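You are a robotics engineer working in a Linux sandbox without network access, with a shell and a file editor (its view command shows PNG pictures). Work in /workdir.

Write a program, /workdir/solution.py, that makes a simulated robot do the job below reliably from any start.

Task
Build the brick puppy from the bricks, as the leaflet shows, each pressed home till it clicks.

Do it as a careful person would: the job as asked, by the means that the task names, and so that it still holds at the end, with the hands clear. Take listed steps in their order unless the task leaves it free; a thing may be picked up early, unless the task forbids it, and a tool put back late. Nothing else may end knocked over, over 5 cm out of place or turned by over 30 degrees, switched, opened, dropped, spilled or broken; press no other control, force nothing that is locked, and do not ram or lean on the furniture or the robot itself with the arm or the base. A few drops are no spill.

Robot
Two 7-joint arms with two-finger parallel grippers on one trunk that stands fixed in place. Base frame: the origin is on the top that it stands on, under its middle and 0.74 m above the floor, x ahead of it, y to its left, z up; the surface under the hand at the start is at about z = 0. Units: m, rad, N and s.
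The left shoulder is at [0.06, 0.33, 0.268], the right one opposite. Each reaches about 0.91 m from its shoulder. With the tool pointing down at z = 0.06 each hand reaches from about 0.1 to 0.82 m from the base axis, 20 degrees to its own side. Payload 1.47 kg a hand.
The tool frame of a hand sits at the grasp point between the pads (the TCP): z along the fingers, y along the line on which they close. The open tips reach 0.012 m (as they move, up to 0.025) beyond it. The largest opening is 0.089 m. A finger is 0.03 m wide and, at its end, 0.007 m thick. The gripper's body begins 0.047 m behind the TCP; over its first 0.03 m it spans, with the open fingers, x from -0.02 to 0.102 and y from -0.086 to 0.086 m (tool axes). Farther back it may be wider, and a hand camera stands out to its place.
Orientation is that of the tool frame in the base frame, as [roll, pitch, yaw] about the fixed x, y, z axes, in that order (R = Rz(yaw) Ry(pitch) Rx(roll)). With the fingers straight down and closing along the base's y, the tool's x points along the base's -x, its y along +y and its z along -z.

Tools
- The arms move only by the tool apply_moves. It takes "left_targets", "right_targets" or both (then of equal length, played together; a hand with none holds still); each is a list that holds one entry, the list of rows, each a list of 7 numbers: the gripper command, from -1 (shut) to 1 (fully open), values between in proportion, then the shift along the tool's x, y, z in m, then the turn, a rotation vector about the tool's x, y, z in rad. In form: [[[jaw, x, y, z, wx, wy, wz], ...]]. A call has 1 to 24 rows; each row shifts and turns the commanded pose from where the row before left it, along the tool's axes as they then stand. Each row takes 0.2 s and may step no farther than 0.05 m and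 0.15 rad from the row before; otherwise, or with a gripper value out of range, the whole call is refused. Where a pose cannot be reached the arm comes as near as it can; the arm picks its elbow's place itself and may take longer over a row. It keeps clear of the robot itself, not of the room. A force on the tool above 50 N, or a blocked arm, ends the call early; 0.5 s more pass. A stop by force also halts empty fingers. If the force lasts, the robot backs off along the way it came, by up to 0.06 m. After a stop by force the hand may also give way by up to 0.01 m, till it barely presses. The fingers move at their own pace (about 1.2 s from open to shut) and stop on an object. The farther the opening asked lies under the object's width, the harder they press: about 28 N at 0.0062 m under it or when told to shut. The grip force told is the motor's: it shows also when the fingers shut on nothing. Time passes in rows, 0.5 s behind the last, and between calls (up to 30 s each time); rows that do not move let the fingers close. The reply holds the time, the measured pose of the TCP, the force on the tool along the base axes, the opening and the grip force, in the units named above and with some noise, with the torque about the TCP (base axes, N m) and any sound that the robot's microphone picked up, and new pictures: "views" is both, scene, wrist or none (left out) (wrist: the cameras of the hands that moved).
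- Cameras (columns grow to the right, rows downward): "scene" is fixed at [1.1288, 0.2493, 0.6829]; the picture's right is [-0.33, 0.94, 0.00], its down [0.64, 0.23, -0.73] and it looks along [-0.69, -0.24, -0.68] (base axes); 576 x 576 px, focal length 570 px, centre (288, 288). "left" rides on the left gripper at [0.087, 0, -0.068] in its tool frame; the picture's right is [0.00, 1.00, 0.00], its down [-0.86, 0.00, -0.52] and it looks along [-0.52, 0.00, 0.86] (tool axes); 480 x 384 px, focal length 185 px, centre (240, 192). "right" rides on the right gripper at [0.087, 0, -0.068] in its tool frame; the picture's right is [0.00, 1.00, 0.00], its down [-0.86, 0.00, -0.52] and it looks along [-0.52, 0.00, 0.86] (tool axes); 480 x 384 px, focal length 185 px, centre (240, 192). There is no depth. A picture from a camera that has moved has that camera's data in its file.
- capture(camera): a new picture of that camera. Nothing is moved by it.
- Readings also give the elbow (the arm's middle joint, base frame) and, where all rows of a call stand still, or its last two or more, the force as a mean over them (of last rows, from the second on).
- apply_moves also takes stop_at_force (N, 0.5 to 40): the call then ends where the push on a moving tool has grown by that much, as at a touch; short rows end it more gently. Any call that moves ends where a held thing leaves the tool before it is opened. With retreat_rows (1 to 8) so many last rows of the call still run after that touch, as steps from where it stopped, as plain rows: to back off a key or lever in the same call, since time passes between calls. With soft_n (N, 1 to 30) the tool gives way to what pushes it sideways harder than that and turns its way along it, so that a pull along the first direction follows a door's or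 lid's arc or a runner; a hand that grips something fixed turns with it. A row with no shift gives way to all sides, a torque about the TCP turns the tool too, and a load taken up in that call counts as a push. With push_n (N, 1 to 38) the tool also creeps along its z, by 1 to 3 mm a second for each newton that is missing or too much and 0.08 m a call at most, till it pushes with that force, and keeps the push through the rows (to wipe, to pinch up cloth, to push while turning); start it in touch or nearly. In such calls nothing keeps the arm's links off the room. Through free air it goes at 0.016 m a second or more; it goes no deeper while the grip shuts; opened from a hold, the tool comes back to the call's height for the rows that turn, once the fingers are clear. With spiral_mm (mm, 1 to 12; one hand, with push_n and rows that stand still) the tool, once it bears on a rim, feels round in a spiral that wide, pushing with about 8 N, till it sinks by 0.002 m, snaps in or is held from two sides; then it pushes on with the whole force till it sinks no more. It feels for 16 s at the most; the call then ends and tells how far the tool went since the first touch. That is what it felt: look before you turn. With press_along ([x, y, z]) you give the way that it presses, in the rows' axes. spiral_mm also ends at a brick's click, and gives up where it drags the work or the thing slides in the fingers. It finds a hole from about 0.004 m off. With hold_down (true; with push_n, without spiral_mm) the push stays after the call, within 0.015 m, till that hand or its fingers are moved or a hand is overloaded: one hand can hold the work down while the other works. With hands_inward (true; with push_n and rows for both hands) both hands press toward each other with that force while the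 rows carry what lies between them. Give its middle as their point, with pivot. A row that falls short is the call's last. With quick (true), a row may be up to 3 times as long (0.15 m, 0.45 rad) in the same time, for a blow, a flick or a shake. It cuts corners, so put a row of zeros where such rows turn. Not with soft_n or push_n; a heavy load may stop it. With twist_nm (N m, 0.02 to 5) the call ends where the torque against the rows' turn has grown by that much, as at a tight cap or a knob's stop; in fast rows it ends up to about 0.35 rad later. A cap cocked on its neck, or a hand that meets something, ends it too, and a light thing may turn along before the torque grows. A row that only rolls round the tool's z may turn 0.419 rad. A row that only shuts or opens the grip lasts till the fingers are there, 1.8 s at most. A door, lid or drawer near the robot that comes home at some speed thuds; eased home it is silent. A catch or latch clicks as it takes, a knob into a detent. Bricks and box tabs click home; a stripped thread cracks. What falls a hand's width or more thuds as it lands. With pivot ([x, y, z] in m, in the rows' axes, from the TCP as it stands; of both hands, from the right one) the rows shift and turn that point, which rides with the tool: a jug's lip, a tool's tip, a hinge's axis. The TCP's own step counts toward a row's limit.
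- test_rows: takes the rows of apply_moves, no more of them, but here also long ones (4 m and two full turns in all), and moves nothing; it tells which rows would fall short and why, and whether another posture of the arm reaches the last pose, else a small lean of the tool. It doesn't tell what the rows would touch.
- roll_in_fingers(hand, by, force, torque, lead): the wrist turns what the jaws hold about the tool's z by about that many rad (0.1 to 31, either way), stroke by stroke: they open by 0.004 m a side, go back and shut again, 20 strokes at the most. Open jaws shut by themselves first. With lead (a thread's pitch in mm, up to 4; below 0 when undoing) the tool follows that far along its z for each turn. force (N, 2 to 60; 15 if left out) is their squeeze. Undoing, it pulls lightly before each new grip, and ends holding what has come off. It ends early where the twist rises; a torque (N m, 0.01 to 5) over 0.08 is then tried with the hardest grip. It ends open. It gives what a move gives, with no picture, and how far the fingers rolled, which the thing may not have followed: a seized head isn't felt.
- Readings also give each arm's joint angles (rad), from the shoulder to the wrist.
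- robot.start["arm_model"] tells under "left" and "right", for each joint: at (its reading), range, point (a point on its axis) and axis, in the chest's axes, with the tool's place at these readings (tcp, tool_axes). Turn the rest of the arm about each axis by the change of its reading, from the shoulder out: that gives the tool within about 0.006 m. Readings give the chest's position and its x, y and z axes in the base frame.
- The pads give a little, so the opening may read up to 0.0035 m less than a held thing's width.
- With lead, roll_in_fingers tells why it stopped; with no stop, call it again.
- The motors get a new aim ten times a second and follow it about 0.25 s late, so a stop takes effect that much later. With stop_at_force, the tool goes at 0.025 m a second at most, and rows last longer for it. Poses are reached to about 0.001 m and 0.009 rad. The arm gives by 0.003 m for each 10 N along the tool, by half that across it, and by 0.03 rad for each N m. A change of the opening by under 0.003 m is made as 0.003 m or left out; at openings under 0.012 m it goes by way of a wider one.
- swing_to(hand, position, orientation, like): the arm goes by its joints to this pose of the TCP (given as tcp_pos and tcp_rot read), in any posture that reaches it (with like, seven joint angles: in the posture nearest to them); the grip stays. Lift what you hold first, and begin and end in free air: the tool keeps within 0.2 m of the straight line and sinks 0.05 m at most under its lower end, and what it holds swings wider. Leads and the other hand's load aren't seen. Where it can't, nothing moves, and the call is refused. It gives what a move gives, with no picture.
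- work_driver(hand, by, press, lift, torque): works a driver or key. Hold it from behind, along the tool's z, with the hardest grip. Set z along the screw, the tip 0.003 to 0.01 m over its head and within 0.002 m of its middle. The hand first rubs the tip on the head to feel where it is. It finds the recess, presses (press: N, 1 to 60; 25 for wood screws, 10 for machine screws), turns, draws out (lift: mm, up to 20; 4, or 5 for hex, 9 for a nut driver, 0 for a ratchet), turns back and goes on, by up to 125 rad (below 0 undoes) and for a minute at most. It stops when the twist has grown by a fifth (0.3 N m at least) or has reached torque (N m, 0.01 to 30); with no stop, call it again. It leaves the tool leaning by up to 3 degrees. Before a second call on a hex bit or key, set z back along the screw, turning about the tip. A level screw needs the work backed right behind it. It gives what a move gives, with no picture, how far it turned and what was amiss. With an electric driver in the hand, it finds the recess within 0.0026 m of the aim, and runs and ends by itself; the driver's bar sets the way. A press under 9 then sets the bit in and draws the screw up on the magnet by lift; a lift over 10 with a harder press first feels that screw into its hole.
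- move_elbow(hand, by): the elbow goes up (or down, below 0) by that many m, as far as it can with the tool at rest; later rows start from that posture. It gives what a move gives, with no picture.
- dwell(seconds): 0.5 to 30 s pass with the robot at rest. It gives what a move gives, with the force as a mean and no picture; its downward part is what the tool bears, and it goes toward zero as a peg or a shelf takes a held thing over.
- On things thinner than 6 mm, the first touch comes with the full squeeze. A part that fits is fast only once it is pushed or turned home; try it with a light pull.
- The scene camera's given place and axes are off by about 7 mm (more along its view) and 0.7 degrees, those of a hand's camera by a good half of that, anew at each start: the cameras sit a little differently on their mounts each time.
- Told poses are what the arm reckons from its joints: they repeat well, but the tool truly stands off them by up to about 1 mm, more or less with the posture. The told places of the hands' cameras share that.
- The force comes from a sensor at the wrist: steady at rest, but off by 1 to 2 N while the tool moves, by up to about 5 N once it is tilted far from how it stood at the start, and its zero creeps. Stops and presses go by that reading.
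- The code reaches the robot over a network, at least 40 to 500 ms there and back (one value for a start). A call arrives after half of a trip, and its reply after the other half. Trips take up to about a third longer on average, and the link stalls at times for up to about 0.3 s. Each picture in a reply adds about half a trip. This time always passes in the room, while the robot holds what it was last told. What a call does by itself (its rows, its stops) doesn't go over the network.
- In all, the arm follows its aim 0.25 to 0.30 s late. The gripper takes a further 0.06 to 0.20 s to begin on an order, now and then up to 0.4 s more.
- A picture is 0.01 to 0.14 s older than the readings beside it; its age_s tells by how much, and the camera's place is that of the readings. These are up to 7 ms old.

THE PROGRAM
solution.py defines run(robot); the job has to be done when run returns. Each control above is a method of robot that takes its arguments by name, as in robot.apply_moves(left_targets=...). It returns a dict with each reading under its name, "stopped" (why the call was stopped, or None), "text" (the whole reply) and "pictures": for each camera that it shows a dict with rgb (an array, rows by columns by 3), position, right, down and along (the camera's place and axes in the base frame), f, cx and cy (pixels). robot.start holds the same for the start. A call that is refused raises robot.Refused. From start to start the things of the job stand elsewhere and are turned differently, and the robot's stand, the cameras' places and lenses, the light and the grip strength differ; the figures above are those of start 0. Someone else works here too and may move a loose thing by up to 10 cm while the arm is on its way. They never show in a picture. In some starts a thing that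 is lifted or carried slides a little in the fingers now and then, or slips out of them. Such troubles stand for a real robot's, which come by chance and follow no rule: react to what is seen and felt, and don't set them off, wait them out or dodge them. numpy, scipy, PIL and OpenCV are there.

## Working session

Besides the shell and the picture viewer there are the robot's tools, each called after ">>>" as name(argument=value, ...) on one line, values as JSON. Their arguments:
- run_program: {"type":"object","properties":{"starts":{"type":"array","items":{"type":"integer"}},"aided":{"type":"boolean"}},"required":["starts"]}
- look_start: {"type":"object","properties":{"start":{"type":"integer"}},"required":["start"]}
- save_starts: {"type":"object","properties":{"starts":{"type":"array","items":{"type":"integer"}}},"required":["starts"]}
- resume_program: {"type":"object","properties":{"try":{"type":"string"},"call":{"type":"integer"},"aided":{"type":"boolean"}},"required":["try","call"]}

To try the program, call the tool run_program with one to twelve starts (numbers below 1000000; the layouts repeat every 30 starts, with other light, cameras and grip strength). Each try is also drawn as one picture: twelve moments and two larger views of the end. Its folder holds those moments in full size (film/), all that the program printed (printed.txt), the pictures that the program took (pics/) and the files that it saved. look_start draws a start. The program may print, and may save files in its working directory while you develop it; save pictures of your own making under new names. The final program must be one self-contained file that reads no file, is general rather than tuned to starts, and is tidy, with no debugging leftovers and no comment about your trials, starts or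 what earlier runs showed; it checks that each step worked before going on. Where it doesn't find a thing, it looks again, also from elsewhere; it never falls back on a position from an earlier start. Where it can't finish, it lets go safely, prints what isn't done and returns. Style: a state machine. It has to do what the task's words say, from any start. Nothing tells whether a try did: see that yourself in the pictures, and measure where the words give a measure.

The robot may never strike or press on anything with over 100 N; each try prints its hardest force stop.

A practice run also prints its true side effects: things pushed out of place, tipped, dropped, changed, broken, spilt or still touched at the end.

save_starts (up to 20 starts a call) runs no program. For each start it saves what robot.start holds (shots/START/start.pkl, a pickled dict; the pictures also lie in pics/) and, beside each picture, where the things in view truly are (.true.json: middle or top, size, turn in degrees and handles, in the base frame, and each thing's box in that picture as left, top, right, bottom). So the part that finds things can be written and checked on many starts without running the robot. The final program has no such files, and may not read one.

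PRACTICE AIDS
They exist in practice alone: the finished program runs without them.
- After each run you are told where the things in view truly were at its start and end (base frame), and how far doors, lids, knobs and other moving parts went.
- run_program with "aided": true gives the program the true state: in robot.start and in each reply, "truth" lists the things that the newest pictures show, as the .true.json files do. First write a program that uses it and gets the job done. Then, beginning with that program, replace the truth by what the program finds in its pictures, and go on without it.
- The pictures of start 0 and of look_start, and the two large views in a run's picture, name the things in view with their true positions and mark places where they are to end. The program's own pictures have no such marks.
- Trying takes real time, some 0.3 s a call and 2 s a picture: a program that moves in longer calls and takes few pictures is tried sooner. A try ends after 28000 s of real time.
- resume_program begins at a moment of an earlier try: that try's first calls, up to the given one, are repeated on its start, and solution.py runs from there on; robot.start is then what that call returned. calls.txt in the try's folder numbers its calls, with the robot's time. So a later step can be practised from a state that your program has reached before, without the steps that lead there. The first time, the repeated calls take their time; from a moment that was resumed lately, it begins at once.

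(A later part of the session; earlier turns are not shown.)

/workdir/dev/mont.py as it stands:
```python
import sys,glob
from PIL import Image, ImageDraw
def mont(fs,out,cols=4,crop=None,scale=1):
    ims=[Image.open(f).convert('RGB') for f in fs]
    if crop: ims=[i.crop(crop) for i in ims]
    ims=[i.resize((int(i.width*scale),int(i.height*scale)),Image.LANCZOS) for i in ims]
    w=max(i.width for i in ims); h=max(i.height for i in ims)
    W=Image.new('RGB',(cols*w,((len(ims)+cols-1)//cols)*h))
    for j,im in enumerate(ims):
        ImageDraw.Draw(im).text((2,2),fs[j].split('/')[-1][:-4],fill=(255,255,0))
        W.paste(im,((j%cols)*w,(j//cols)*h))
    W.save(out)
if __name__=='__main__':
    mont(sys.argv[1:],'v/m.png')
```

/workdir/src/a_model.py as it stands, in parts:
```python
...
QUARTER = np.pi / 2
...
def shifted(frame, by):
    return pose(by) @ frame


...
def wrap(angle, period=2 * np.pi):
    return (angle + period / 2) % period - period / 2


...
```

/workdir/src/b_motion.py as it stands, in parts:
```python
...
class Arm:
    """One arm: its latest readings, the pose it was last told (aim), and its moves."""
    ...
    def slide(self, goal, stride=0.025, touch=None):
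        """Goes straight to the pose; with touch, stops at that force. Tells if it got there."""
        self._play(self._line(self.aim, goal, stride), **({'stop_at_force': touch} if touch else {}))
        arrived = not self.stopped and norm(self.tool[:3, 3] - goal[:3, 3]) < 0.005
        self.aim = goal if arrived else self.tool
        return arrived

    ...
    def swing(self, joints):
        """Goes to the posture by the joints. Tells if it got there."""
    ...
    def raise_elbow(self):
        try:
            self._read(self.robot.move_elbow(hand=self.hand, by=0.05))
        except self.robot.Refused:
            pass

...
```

View /workdir/v/m1.png

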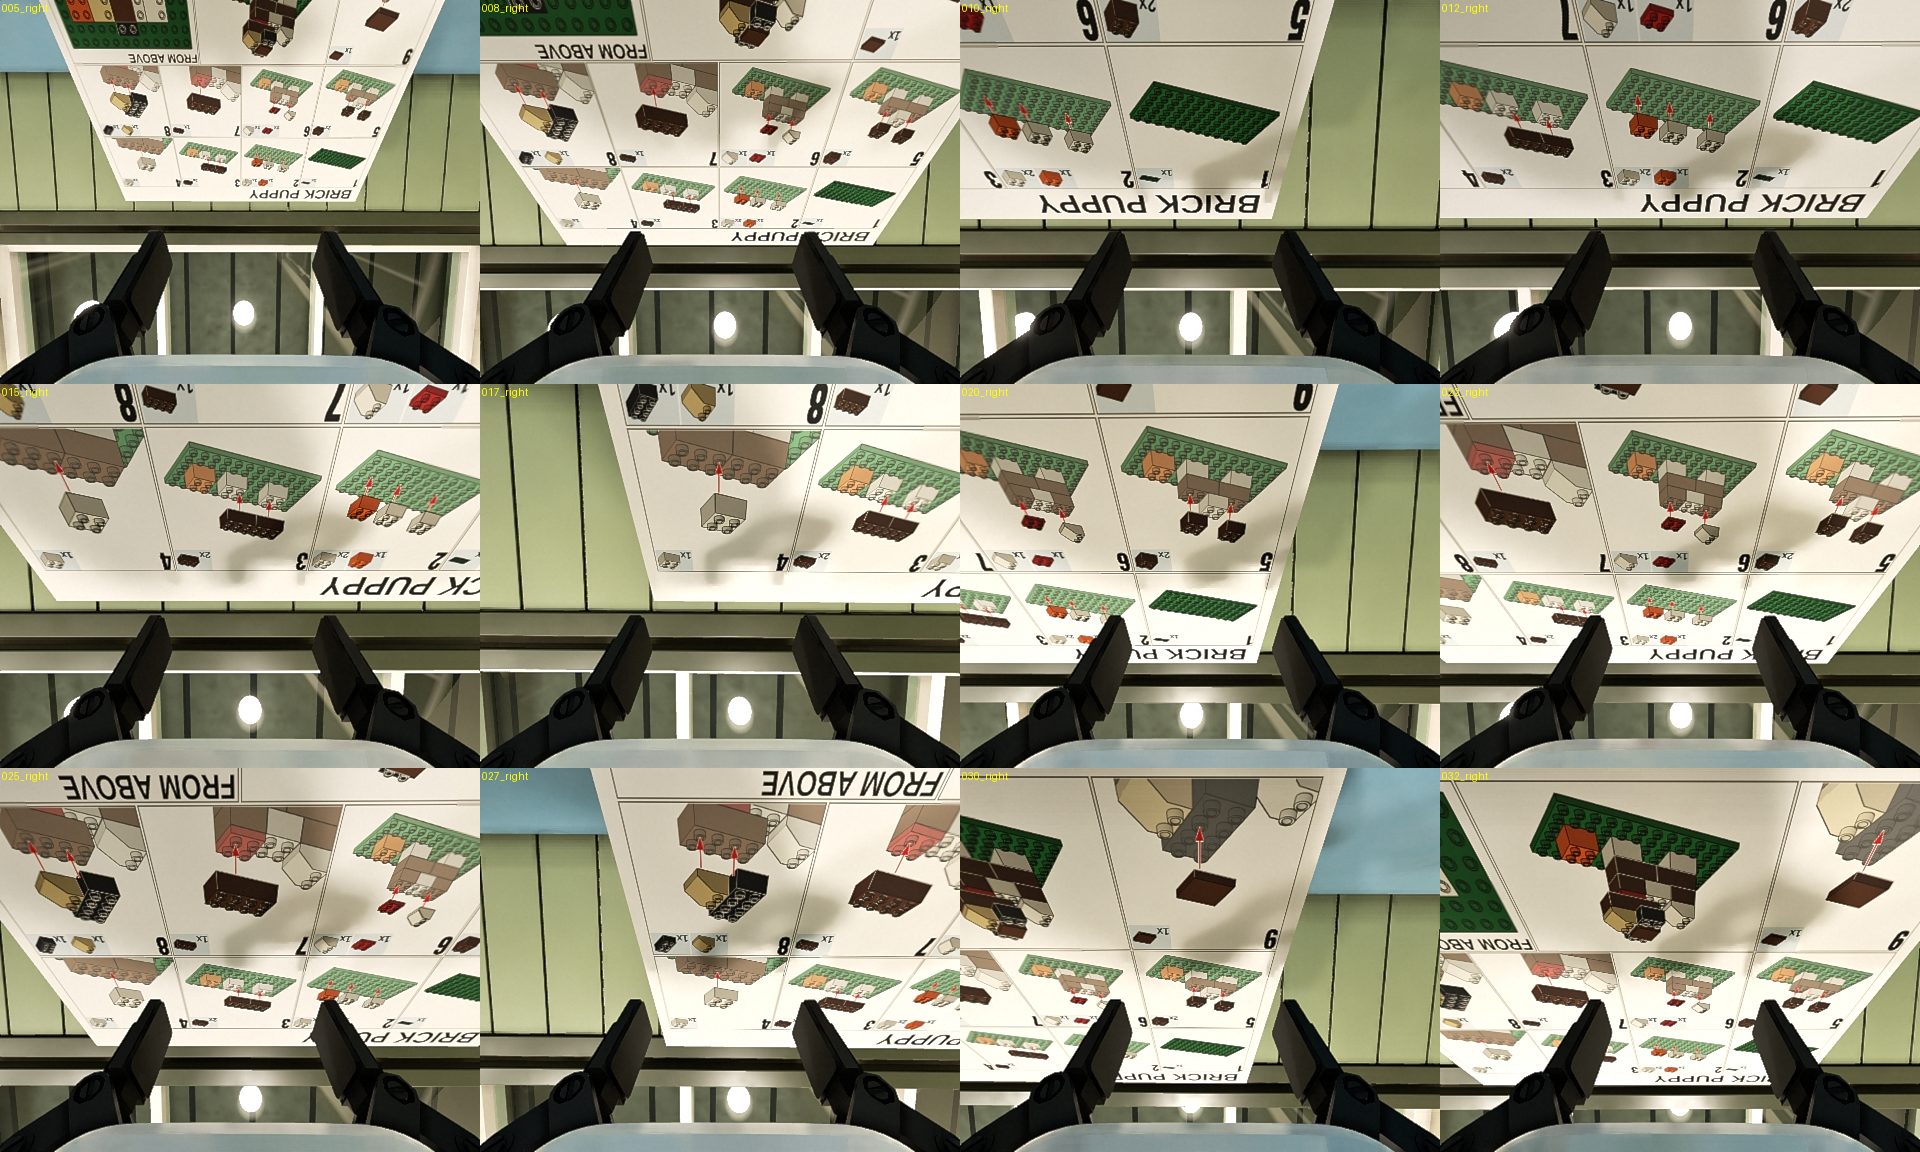

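View /workdir/v/m2.png

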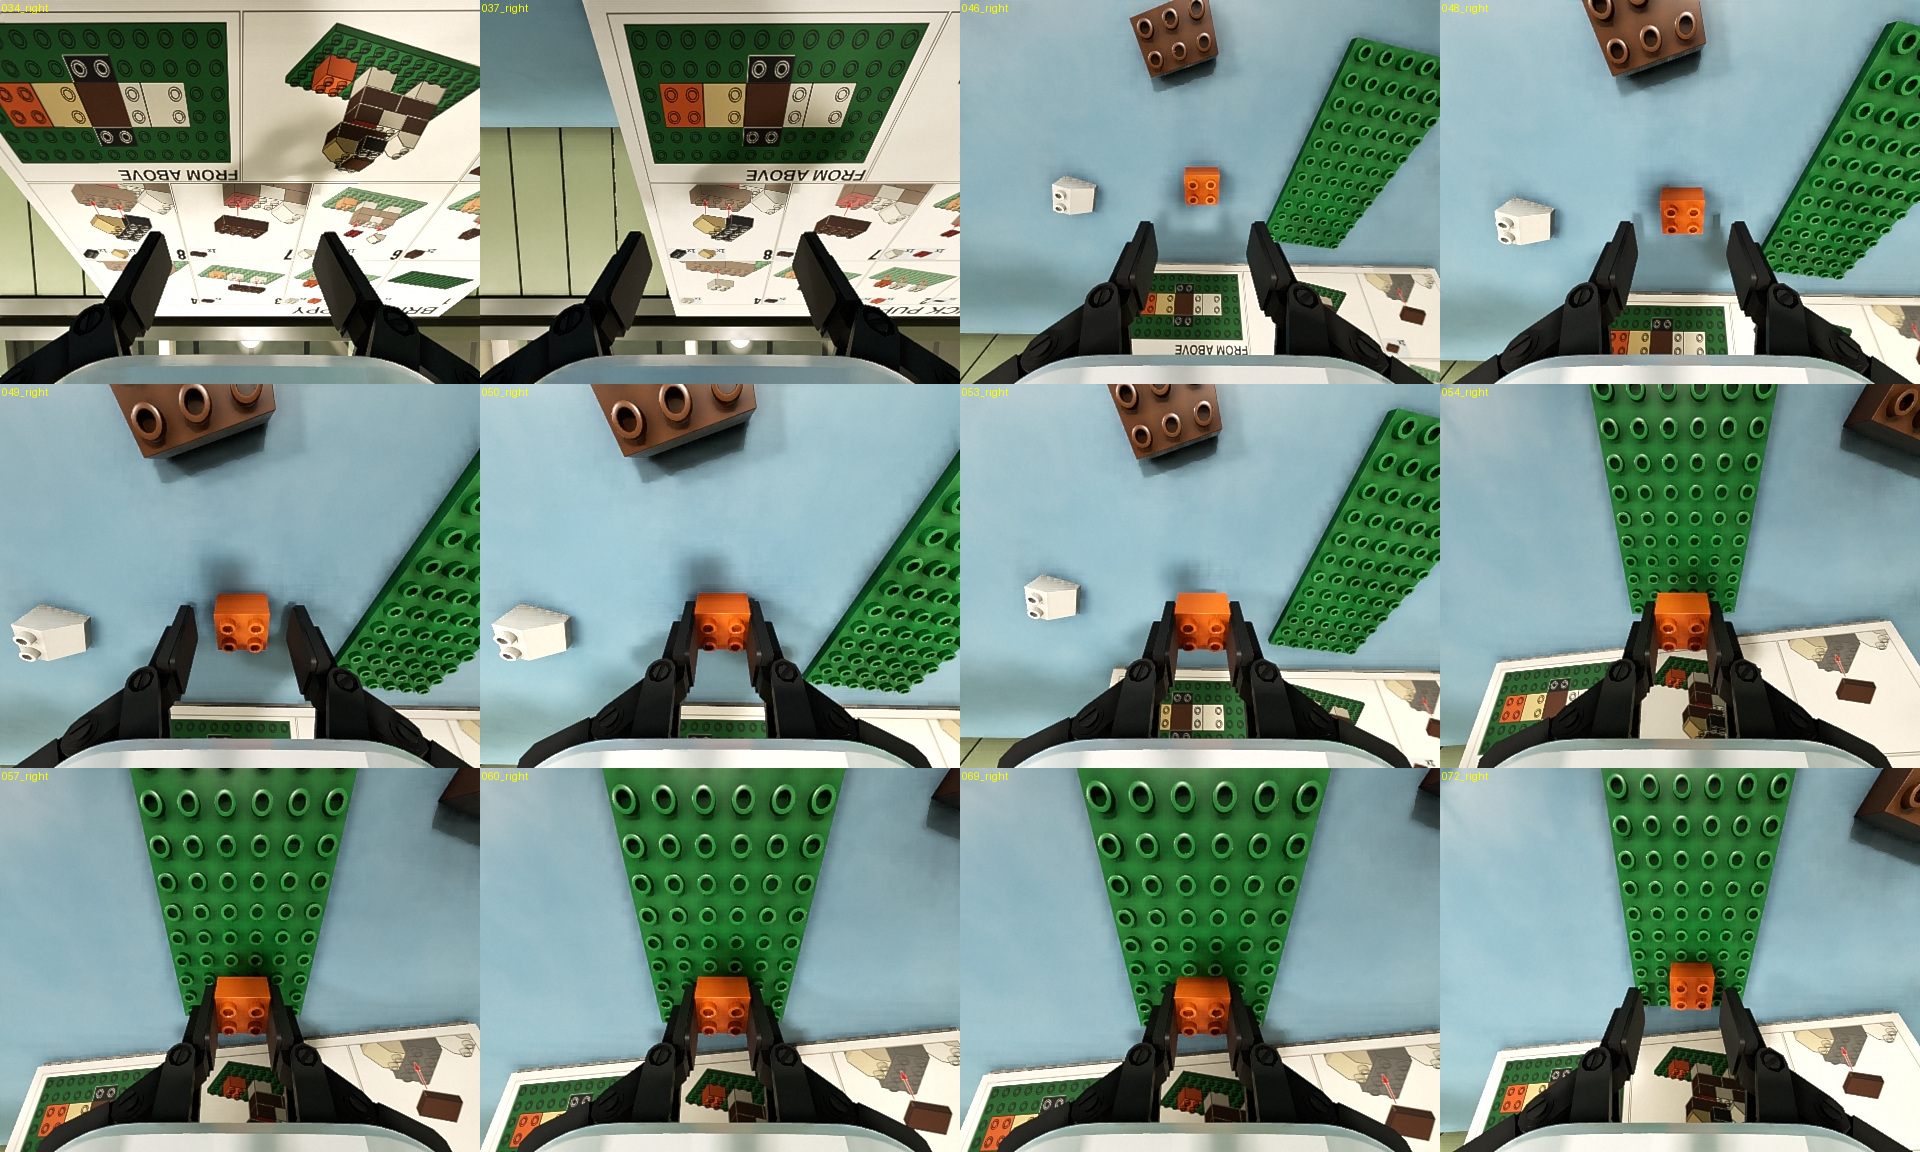

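```bash
cd /workdir && df -h . | tail -1 && head -20 runs/006_start8/calls.txt | cut -c1-250 && python - <<'E'
import pickle
s=pickle.load(open('shots/0/start.pkl','rb'))
print(s.keys()); print(s['arm_model']['right']['range'])
import numpy as np
for i in range(30):
    s=pickle.load(open(f'shots/{i}/start.pkl','rb'))
    print(i,s['left_tcp_pos'],s['right_tcp_pos'],np.round(s['left_joint angles'],2),np.round(s['right_joint angles'],2),s['pictures']['left']['f'],s['pictures']['right']['f'])
E
cat > dev/wrap.py <<'E'


# ---- development wrapper (not part of the final program) ----
import pickle as _pickle, time as _time, traceback as _traceback
np.set_printoptions(precision=4, suppress=True, linewidth=160)
_LOG = []


def note(*a):
    text = ' '.join(map(str, a))
    _LOG.append(('note', text, None))
    with open('notes.txt', 'a') as f:
        f.write(text + '\n')


def _strip(reply):
    if not isinstance(reply, dict):
        return reply
    r = dict(reply)
    r['pictures'] = {k: {a: b for a, b in p.items() if a != 'rgb'} for k, p in (reply.get('pictures') or {}).items()}
    return r


class _Recorder:
    def __init__(self, robot):
        self._robot, self.start, self.Refused = robot, robot.start, robot.Refused
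        self.last = robot.start
        self.count = 0
        _LOG.append(('start', {}, _strip(robot.start)))

    def __getattr__(self, name):
        method = getattr(self._robot, name)

        def call(**kw):
            self.count += 1
            try:
                reply = method(**kw)
            except self.Refused as e:
                _LOG.append((name, kw, str(e)))
                note('  #%d REFUSED' % self.count, name, e)
                raise
            _LOG.append((name, kw, _strip(reply)))
            self.last = reply
            hand = kw.get('hand') or kw.get('camera') or ('left' if 'left_targets' in kw else 'right')
            extra = [l[:200] for l in reply['text'].split('\n') if not l.startswith(('time', 'left', 'right', 'chest'))]
            opts = {k: v for k, v in kw.items() if k in ('stop_at_force', 'push_n')}
            if hand + '_tcp_pos' in reply:
                note('  #%d' % self.count, name[:5], hand, reply.get('time'), opts or '', reply[hand + '_tcp_pos'], 'F', reply[hand + '_ft_force'],
                     'w', reply[hand + '_grip_width'], extra or '')
            else:
                note('  #%d' % self.count, name, hand, extra)
            return reply
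        return call


_run = run


def run(robot):
    t0 = _time.time()
    try:
        _run(_Recorder(robot))
    finally:
        _pickle.dump(_LOG, open('log.pkl', 'wb'))
        print('real %.0f s, cpu %.0f s' % (_time.time() - t0, _time.process_time()))
E
cat > dev/exp_survey.py <<'E'


def run(robot):
    arms = [Arm(robot, 'left'), Arm(robot, 'right')]
    for arm in arms:
        arm.raise_elbow()
        arm.slide(shifted(arm.aim, (0.36 - arm.aim[2, 3]) * Z))
    robot.capture(camera='scene')
    for arm in arms:
        first = arm.joints[6]
        for k in range(4):
            if k:
                q = arm.joints.copy()
                q[6] = wrap(first + k * QUARTER)
                arm.swing(q)
            robot.capture(camera=arm.hand)
E
cat src/a_model.py src/b_motion.py dev/exp_survey.py dev/wrap.py > solution.py
```

```text
/dev/vda        252G  1.6G   80G   2% /
1 4.9 s swing_to
2 11.3 s swing_to
3 12.6 s apply_moves
4 13.1 s capture
5 15.2 s apply_moves
6 15.7 s capture
7 17.6 s apply_moves
8 18.1 s capture
9 20.2 s apply_moves
10 20.7 s capture
11 23.1 s apply_moves
12 26.6 s apply_moves
13 27.0 s capture
14 29.8 s swing_to
15 31.7 s apply_moves
16 33.1 s apply_moves
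17 34.3 s apply_moves
18 35.4 s apply_moves
19 36.6 s apply_moves
20 37.7 s apply_moves
dict_keys(['stopped', 'text', 'time', 'left_tcp_pos', 'left_tcp_rot', 'left_ft_force', 'left_ft_torque', 'left_grip_width', 'left_grip_force', 'left_joint angles', 'left_elbow', 'right_tcp_pos', 'right_tcp_rot', 'right_ft_force', 'right_ft_torque', 'right_grip_width', 'right_grip_force', 'right_joint angles', 'right_elbow', 'chest position', 'chest axes', 'pictures', 'arm_model'])
[[-3.05433, 3.05433], [-2.02458, 2.05949], [-3.05433, 3.05433], [-0.05236, 3.15905], [-3.05433, 3.05433], [-1.65806, 3.10669], [-3.05433, 3.05433]]
0 [0.4281, 0.1748, 0.2736] [0.4211, -0.1927, 0.2519] [ 0.66 -0.27 -0.23  2.18 -0.06  1.22 -2.69] [ 1.38 -0.49 -0.87  2.26 -0.39  1.24 -2.44] 185.1 185.1
1 [0.4297, 0.1721, 0.2911] [0.4344, -0.1597, 0.2754] [ 0.65 -0.26 -0.22  2.13 -0.06  1.27 -2.68] [ 1.06 -0.27 -0.57  2.14 -0.15  1.24 -2.58] 185.1 185.1
2 [0.3391, 0.5136, 0.3439] [0.5106, 0.0199, 0.2497] [-0.78 -0.49  0.15  2.17  0.07  1.46  2.48] [ 0.42  0.34  0.29  1.55 -0.1   1.26 -2.42] 185.1 185.1
3 [0.45, 0.1073, 0.2673] [0.3451, -0.184, 0.3343] [ 0.48 -0.09  0.04  2.03  0.    1.2  -2.63] [ 1.08 -0.61 -0.44  2.22 -0.25  1.48 -2.41] 185.1 185.1
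4 [0.4527, 0.29, 0.2368] [0.4486, -0.1138, 0.272] [ 1.33 -0.58 -1.04  2.26 -0.52  1.25 -2.6 ] [ 0.56 -0.11 -0.06  2.03 -0.01  1.22 -2.63] 185.1 185.1
5 [0.345, 0.1857, 0.3379] [0.382, -0.0871, 0.3267] [ 1.05 -0.61 -0.42  2.22 -0.23  1.49 -2.42] [ 0.78 -0.26 -0.12  2.03 -0.03  1.37 -2.47] 185.1 185.1
6 [0.4618, 0.0326, 0.315] [0.4351, -0.4708, 0.3045] [ 0.43  0.07  0.22  1.71 -0.02  1.36 -2.49] [-1.26 -0.39  0.76  2.09  0.27  1.35  2.54] 185.1 185.1
7 [0.4182, 0.1986, 0.3025] [0.4076, -0.2179, 0.2806] [ 0.67 -0.34 -0.27  2.16 -0.09  1.32 -2.7 ] [ 1.16 -0.52 -0.7   2.26 -0.34  1.32 -2.52] 185.1 185.1
8 [0.3691, 0.1308, 0.3097] [0.3926, -0.245, 0.3145] [ 1.07 -0.42 -0.41  2.18 -0.17  1.35 -2.41] [ 1.31 -0.71 -0.76  2.21 -0.47  1.51 -2.42] 185.1 185.1
9 [0.4624, -0.0061, 0.2706] [0.3982, -0.2938, 0.3409] [ 0.44  0.17  0.28  1.72 -0.05  1.26 -2.41] [ 1.4  -0.86 -0.81  2.12 -0.58  1.68 -2.42] 185.1 185.1
10 [0.5441, -0.0068, 0.2442] [0.4188, -0.357, 0.2421] [ 0.26  0.44  0.45  1.46 -0.19  1.29 -2.42] [ 1.28 -0.93 -1.02  2.31 -0.75  1.47 -2.55] 185.1 185.1
11 [0.4369, 0.1522, 0.2394] [0.4099, -0.2147, 0.2665] [ 0.69 -0.19 -0.23  2.2  -0.05  1.12 -2.66] [ 0.92 -0.43 -0.52  2.28 -0.22  1.24 -2.62] 185.1 185.1
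12 [0.4628, -0.0113, 0.2447] [0.4731, -0.3981, 0.3144] [ 0.48  0.19  0.25  1.77 -0.05  1.19 -2.4 ] [-1.04 -0.3   0.76  2.    0.21  1.36  2.8 ] 185.1 185.1
13 [0.4707, 0.2543, 0.2381] [0.4172, -0.1997, 0.2657] [ 1.53 -0.54 -1.16  2.17 -0.52  1.25 -2.53] [ 1.22 -0.46 -0.74  2.25 -0.32  1.26 -2.51] 185.1 185.1
14 [0.4628, -0.0114, 0.2765] [0.3674, -0.3874, 0.3239] [ 0.47  0.18  0.26  1.69 -0.05  1.28 -2.4 ] [-0.86 -0.66  0.48  2.27  0.29  1.48  2.65] 185.1 185.1
15 [0.4568, -0.0722, 0.2145] [0.3244, -0.5033, 0.2502] [ 0.58  0.34  0.24  1.66 -0.08  1.16 -2.3 ] [-0.92 -0.57  0.28  2.48  0.16  1.22  2.41] 185.1 185.1
16 [0.4628, 0.0004, 0.2929] [0.4295, -0.4251, 0.3366] [ 0.43  0.15  0.28  1.68 -0.04  1.32 -2.43] [-1.07 -0.44  0.65  2.05  0.26  1.45  2.64] 185.1 185.1
17 [0.386, -0.0686, 0.3434] [0.4245, -0.4798, 0.2787] [ 0.82  0.13  0.07  1.55 -0.01  1.46 -2.25] [-1.29 -0.41  0.77  2.17  0.3   1.28  2.49] 185.1 185.1
18 [0.3784, 0.3768, 0.3109] [0.3888, -0.0445, 0.3161] [-0.87 -0.65  0.53  2.29  0.31  1.44  2.67] [ 0.63 -0.15  0.08  1.95  0.01  1.34 -2.44] 185.1 185.1
19 [0.3472, 0.5407, 0.3446] [0.3872, 0.0608, 0.3285] [-0.7  -0.41  0.05  2.11  0.02  1.44  2.48] [ 0.78  0.11  0.1   1.62 -0.01  1.41 -2.26] 185.1 185.1
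20 [0.3803, 0.094, 0.2921] [0.3952, -0.2414, 0.2824] [ 0.77 -0.28 -0.12  2.14 -0.04  1.28 -2.48] [ 1.31 -0.71 -0.8   2.29 -0.49  1.42 -2.41] 185.1 185.1
21 [0.363, 0.5282, 0.3285] [0.4627, -0.0075, 0.3112] [-1.03 -0.43  0.36  2.14  0.15  1.41  2.42] [ 0.45  0.13  0.24  1.65 -0.03  1.37 -2.44] 185.1 185.1
22 [0.3888, -0.0441, 0.3334] [0.4191, -0.4635, 0.3053] [ 0.76  0.07  0.1   1.66 -0.01  1.42 -2.29] [-1.11 -0.41  0.63  2.14  0.24  1.35  2.56] 185.1 185.1
23 [0.4571, 0.0718, 0.2451] [0.4545, -0.471, 0.2987] [ 0.44  0.    0.14  1.99  0.    1.15 -2.56] [-1.22 -0.3   0.77  2.05  0.21  1.31  2.62] 185.1 185.1
24 [0.355, 0.4346, 0.3275] [0.4614, 0.0333, 0.3384] [-0.86 -0.62  0.38  2.26  0.22  1.47  2.57] [ 0.63  0.23  0.12  1.44 -0.03  1.47 -2.39] 185.1 185.1
25 [0.0683, 0.7304, 0.3154] [0.4562, 0.0768, 0.2792] [-1.51 -0.27 -0.03  2.07 -0.01  1.34  1.6 ] [ 0.73  0.32  0.08  1.49 -0.02  1.34 -2.33] 185.1 185.1
26 [0.3715, 0.2757, 0.3167] [0.5079, -0.1599, 0.2973] [ 1.15 -0.78 -0.67  2.27 -0.45  1.54 -2.48] [-0.34 -0.    0.7   1.84  0.    1.3  -2.78] 185.1 185.1
27 [0.3475, 0.5378, 0.3451] [0.4628, 0.0014, 0.2971] [-0.85 -0.43  0.18  2.11  0.07  1.45  2.44] [ 0.47  0.15  0.24  1.67 -0.04  1.33 -2.43] 185.1 185.1
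28 [0.4283, 0.1748, 0.2374] [0.4168, -0.2011, 0.2764] [ 0.67 -0.24 -0.25  2.26 -0.07  1.12 -2.68] [ 1.14 -0.44 -0.67  2.23 -0.28  1.28 -2.54] 185.1 185.1
29 [0.4028, 0.4984, 0.3074] [0.4573, 0.0737, 0.2704] [-1.16 -0.41  0.58  2.14  0.22  1.35  2.48] [ 0.71  0.31  0.09  1.52 -0.03  1.31 -2.33] 185.1 185.1
```

>>> run_program(starts=[30,31], aided=true)

```text
start 30: the program ran to its end; ended at 25 s after 19 calls; force stops 0; side effects: none; picture: runs/009_start30/film.png
truly, at the start (base frame, m): green base plate middle [0.547, -0.142, 0.005], turned 12.0 degrees; white two-by-two brick middle [0.624, 0.1, 0.012], turned -107.0 degrees; white two-by-two brick middle [0.384, 0.133, 0.012], turned -90.0 degrees; orange two-by-two brick middle [0.276, 0.035, 0.012], turned -96.0 degrees; brown two-by-three brick middle [0.531, 0.2, 0.012], turned 24.0 degrees; brown two-by-three brick middle [0.137, 0.077, 0.012], turned 50.0 degrees; white two-by-two brick middle [0.547, 0.088, 0.012], turned 40.0 degrees; brown two-by-two brick middle [0.312, 0.247, 0.012], turned 95.0 degrees; brown two-by-two brick middle [0.698, 0.022, 0.012], turned 3.0 degrees; white two-by-two sloped brick middle [0.398, -0.136, 0.012], turned -59.0 degrees; red two-by-two building plate middle [0.511, -0.037, 0.005], turned 170.0 degrees; brown two-by-four brick middle [0.755, -0.155, 0.012], turned 75.0 degrees; black two-by-four brick middle [0.82, 0.02, 0.012], turned 83.0 degrees; beige two-by-two sloped brick middle [0.406, -0.028, 0.012], turned 93.0 degrees; brown two-by-two building tile middle [0.598, 0.217, 0.003], turned 151.0 degrees; leaflet middle [0.481, -0.36, 0.133], turned 179.0 degrees
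truly, at the end (base frame, m): green base plate middle [0.547, -0.142, 0.005], turned 12.0 degrees; white two-by-two brick middle [0.624, 0.1, 0.012], turned -107.0 degrees; white two-by-two brick middle [0.384, 0.133, 0.012], turned -90.0 degrees; orange two-by-two brick middle [0.276, 0.035, 0.012], turned -96.0 degrees; brown two-by-three brick middle [0.531, 0.2, 0.012], turned 24.0 degrees; brown two-by-three brick middle [0.137, 0.077, 0.012], turned 50.0 degrees; white two-by-two brick middle [0.547, 0.088, 0.012], turned 40.0 degrees; brown two-by-two brick middle [0.312, 0.247, 0.012], turned 95.0 degrees; brown two-by-two brick middle [0.698, 0.022, 0.012], turned 3.0 degrees; white two-by-two sloped brick middle [0.398, -0.136, 0.012], turned -59.0 degrees; red two-by-two building plate middle [0.511, -0.037, 0.005], turned 170.0 degrees; brown two-by-four brick middle [0.755, -0.155, 0.012], turned 75.0 degrees; black two-by-four brick middle [0.82, 0.02, 0.012], turned 83.0 degrees; beige two-by-two sloped brick middle [0.406, -0.028, 0.012], turned 93.0 degrees; brown two-by-two building tile middle [0.598, 0.217, 0.003], turned 151.0 degrees; leaflet middle [0.481, -0.36, 0.133], turned 179.0 degrees
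real 36 s, cpu 1 s

start 31: the program ran to its end; ended at 25 s after 19 calls; force stops 0; side effects: none; picture: runs/009_start31/film.png
truly, at the start (base frame, m): green base plate middle [0.427, 0.008, 0.005], turned -7.0 degrees; white two-by-two brick middle [0.785, -0.106, 0.012], turned -82.0 degrees; white two-by-two brick middle [0.538, 0.105, 0.012], turned -91.0 degrees; orange two-by-two brick middle [0.379, -0.143, 0.012], turned 21.0 degrees; brown two-by-three brick middle [0.095, -0.013, 0.012], turned 142.0 degrees; brown two-by-three brick middle [0.276, 0.067, 0.012], turned -114.0 degrees; white two-by-two brick middle [0.615, 0.216, 0.012], turned 152.0 degrees; brown two-by-two brick middle [0.205, 0.18, 0.012], turned 122.0 degrees; brown two-by-two brick middle [0.554, -0.18, 0.012], turned 69.0 degrees; white two-by-two sloped brick middle [0.281, -0.174, 0.012], turned -81.0 degrees; red two-by-two building plate middle [0.489, 0.178, 0.005], turned 140.0 degrees; brown two-by-four brick middle [0.651, 0.048, 0.012], turned 131.0 degrees; black two-by-four brick middle [0.77, 0.115, 0.012], turned 71.0 degrees; beige two-by-two sloped brick middle [0.686, -0.128, 0.012], turned 71.0 degrees; brown two-by-two building tile middle [0.487, -0.089, 0.003], turned -123.0 degrees; leaflet middle [0.396, -0.347, 0.133], turned 176.0 degrees
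truly, at the end (base frame, m): green base plate middle [0.427, 0.008, 0.005], turned -7.0 degrees; white two-by-two brick middle [0.785, -0.106, 0.012], turned -82.0 degrees; white two-by-two brick middle [0.538, 0.105, 0.012], turned -91.0 degrees; orange two-by-two brick middle [0.379, -0.143, 0.012], turned 21.0 degrees; brown two-by-three brick middle [0.095, -0.013, 0.012], turned 142.0 degrees; brown two-by-three brick middle [0.276, 0.067, 0.012], turned -114.0 degrees; white two-by-two brick middle [0.615, 0.216, 0.012], turned 152.0 degrees; brown two-by-two brick middle [0.205, 0.18, 0.012], turned 122.0 degrees; brown two-by-two brick middle [0.554, -0.18, 0.012], turned 69.0 degrees; white two-by-two sloped brick middle [0.281, -0.174, 0.012], turned -81.0 degrees; red two-by-two building plate middle [0.489, 0.178, 0.005], turned 140.0 degrees; brown two-by-four brick middle [0.651, 0.048, 0.012], turned 131.0 degrees; black two-by-four brick middle [0.77, 0.115, 0.012], turned 71.0 degrees; beige two-by-two sloped brick middle [0.686, -0.128, 0.012], turned 71.0 degrees; brown two-by-two building tile middle [0.487, -0.089, 0.003], turned -123.0 degrees; leaflet middle [0.396, -0.347, 0.133], turned 176.0 degrees
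real 39 s, cpu 1 s
```

```bash
cd /workdir && cat runs/009_start30/notes.txt | cut -c1-200; ls runs/009_start30/pics/*.png; python dev/mont.py $(ls runs/009_start30/pics/*.png | grep -v 000_ | grep -v scene)
```

```text
  #1 move_ left 1.0  [0.3801, 0.0951, 0.2905] F [0.0, 0.1, 0.1] w 0.0887 
  #2 apply left 2.4  [0.3798, 0.0955, 0.3599] F [0.2, 0.2, -0.2] w 0.0887 
  #3 move_ right 3.7  [0.4207, -0.1927, 0.2426] F [0.2, 0.0, -0.1] w 0.0887 
  #4 apply right 5.5  [0.4198, -0.1922, 0.36] F [0.1, 0.1, 0.1] w 0.0887 
  #5 capture scene ['taken']
  #6 capture left ['taken']
  #7 swing left 8.9  [0.3803, 0.0958, 0.3595] F [0.2, -0.2, 0.1] w 0.0887 
  #8 capture left ['taken']
  #9 swing left 12.0  [0.3804, 0.0959, 0.3591] F [0.2, -0.1, 0.1] w 0.0887 
  #10 capture left ['taken']
  #11 swing left 15.1  [0.3805, 0.0958, 0.3589] F [0.0, 0.0, 0.1] w 0.0887 
  #12 capture left ['taken']
  #13 capture right ['taken']
  #14 swing right 18.5  [0.4198, -0.1924, 0.3593] F [0.2, -0.1, 0.0] w 0.0887 
  #15 capture right ['taken']
  #16 swing right 21.6  [0.4197, -0.1926, 0.3592] F [-0.1, -0.2, 0.0] w 0.0887 
  #17 capture right ['taken']
  #18 swing right 24.7  [0.4197, -0.1931, 0.3593] F [0.1, 0.2, 0.0] w 0.0887 
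  #19 capture right ['taken']
runs/009_start30/pics/000_left.png
runs/009_start30/pics/000_right.png
runs/009_start30/pics/000_scene.png
runs/009_start30/pics/006_scene.png
runs/009_start30/pics/007_left.png
runs/009_start30/pics/009_left.png
runs/009_start30/pics/012_left.png
runs/009_start30/pics/014_left.png
runs/009_start30/pics/015_right.png
runs/009_start30/pics/018_right.png
runs/009_start30/pics/020_right.png
runs/009_start30/pics/023_right.png
```

View /workdir/v/m.png

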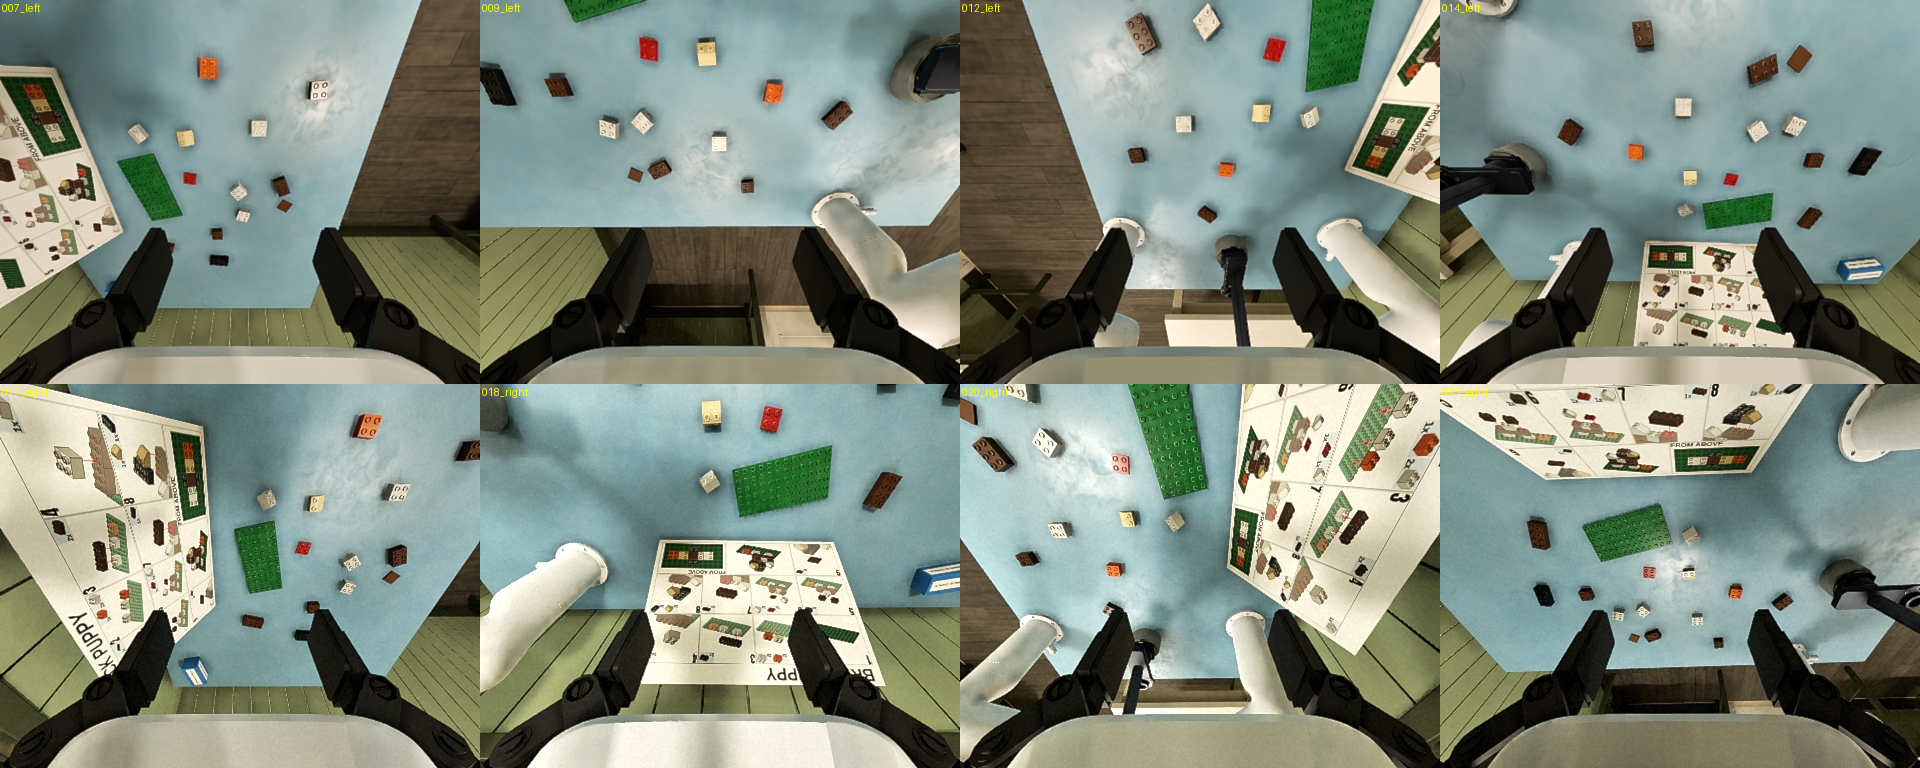

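```bash
cd /workdir && cat > dev/data.py <<'E'
"""Loading of saved starts and recorded runs."""
import pickle, glob, json, os, re, sys
import numpy as np, cv2
np.set_printoptions(precision=4, suppress=True, linewidth=170)
NAMES = {'green base plate':'BASE','white two-by-two brick':'WHITE','orange two-by-two brick':'ORANGE','brown two-by-three brick':'BROWN3','brown two-by-two brick':'BROWN2',
 'white two-by-two sloped brick':'TAIL','red two-by-two building plate':'COLLAR','brown two-by-four brick':'BROWN4','black two-by-four brick':'BLACK4','beige two-by-two sloped brick':'SNOUT','brown two-by-two building tile':'TILE'}
def shot(i): return pickle.load(open(f'/workdir/shots/{i}/start.pkl','rb'))
def layout(i):
    "true things of a layout"
    th={}
    for n in (i%30,i%30+30):
        for c in ['scene','left','right']:
            f=f'/workdir/shots/{n}/pics/000_{c}.true.json'
            if os.path.exists(f):
                for t in json.load(open(f))['things']: th[(t['name'],tuple(t['centre']))]=t
    return list(th.values())
def load_log(run):
    "list of (name, kwargs, reply) with the pictures put back"
    d=run if os.path.isdir(run) else glob.glob(f'/workdir/runs/{run}*')[0]
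    log=pickle.load(open(d+'/log.pkl','rb'))
    files={c:sorted(glob.glob(f'{d}/pics/*_{c}.png'),key=lambda f:int(os.path.basename(f).split('_')[0])) for c in ('scene','left','right')}
    for name,kw,r in log:
        if isinstance(r,dict):
            for c,p in r['pictures'].items():
                p['file']=files[c].pop(0); p['rgb']=cv2.imread(p['file'])[...,::-1].copy()
    return log
def load_src(*parts):
    import types
    m=types.ModuleType('sol'); sys.modules['sol']=m
    for f in sorted(glob.glob('/workdir/src/*.py')):
        if not parts or os.path.basename(f)[0] in parts: exec(compile(open(f).read(),f,'exec'),m.__dict__)
    return m
E
cat > dev/colours.py <<'E'
from data import *
import collections
def lin(x): return (np.asarray(x)/255.)**2.2
def proj(c,P):
    P=np.asarray(P)-c['position']; z=P@c['along']
    return np.stack([P@c['right']/z*c['f']+c['cx']-.5,P@c['down']/z*c['f']+c['cy']-.5],-1),z
out=collections.defaultdict(list); tab=[]
for i in range(40):
    s=shot(i)
    for cam in ('left','right','scene'):
        c=s['pictures'][cam]; im=c['rgb'].astype(float)
        b=(im[...,2]>im[...,0]*1.12)&(im[...,1]>im[...,0]*1.06)&(im[...,2]>60)
        if cam!='scene': b[340:]=0
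        t=np.median(im[b],0); tab.append(t)
        for th in json.load(open(f'shots/{i}/pics/000_{cam}.true.json'))['things']:
            if th['name'] not in NAMES: continue
            u,z=proj(c,th['centre'])
            if cam!='scene' and u[1]>220: continue
            x,y=np.round(u).astype(int)
            if x<4 or y<4 or x>im.shape[1]-5 or y>im.shape[0]-5: continue
            out[NAMES[th['name']]].append((np.median(im[y-2:y+3,x-2:x+3].reshape(-1,3),0),t,cam))
tab=np.array(tab); print('table',np.percentile(tab,[0,10,50,90,100],axis=0), np.percentile(np.log(tab[:,[0,2]]/tab[:,[1]]),[0,10,50,90,100],axis=0))
W=np.full((900,1800,3),255,np.uint8)
col=dict(BASE=(0,160,0),WHITE=(200,200,200),ORANGE=(0,140,255),BROWN3=(20,60,120),BROWN2=(20,60,120),BROWN4=(20,60,120),TILE=(120,60,160),TAIL=(255,200,100),COLLAR=(0,0,255),BLACK4=(0,0,0),SNOUT=(0,220,220))
for k,v in out.items():
    for c,t,cam in v:
        r=np.log((c+8)/(t+8))
        cv2.circle(W,(int(150+(r[0]-r[1])*300),int(200-(r[2]-r[1])*400)),3,col[k],-1 if cam!='scene' else 1)
        cv2.circle(W,(int(1050+(r[0]-r[2])*300),int(250-r[0]*220)),3,col[k],-1 if cam!='scene' else 1)
for a in np.arange(-.5,2.6,.5):
    cv2.putText(W,'%.1f'%a,(int(150+a*300),890),0,.5,(0,0,0)); cv2.putText(W,'%.1f'%a,(int(1050+a*300),890),0,.5,(0,0,0))
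    cv2.putText(W,'%.1f'%-a,(0,int(200+a*400)),0,.5,(0,0,0)); cv2.putText(W,'%.1f'%-a,(900,int(250+a*220)),0,.5,(0,0,0))
cv2.imwrite('v/m.png',W)
E
PYTHONPATH=dev python dev/colours.py
```

```text
Traceback (most recent call last):
  File "/workdir/dev/colours.py", line 1, in <module>
    from data import *
  File "/workdir/dev/data.py", line 3, in <module>
    import numpy as np, cv2
ModuleNotFoundError: No module named 'cv2'
```

View /workdir/v/m.png

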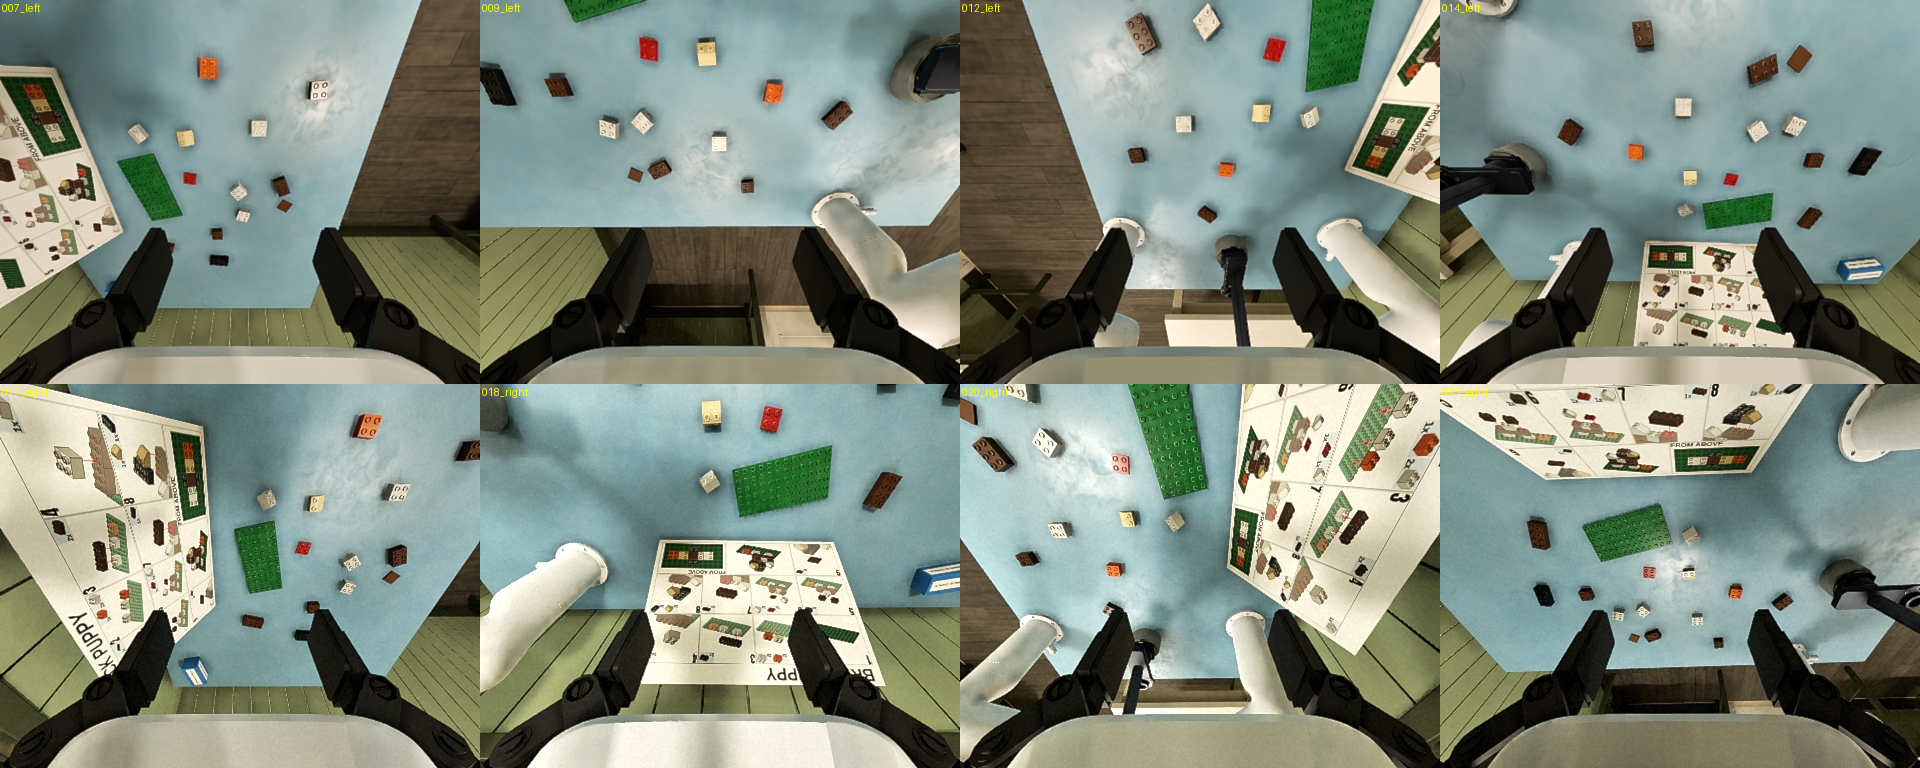

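```bash
cd /workdir && python dev/colours.py
```

```text
table [[ 83.  109.  113. ]
 [ 96.9 128.9 138. ]
 [112.  147.  159. ]
 [135.1 172.  185. ]
 [155.  191.  207. ]] [[-0.4055  0.    ]
 [-0.3273  0.0311]
 [-0.2694  0.0739]
 [-0.2168  0.1251]
 [-0.1611  0.1665]]
```

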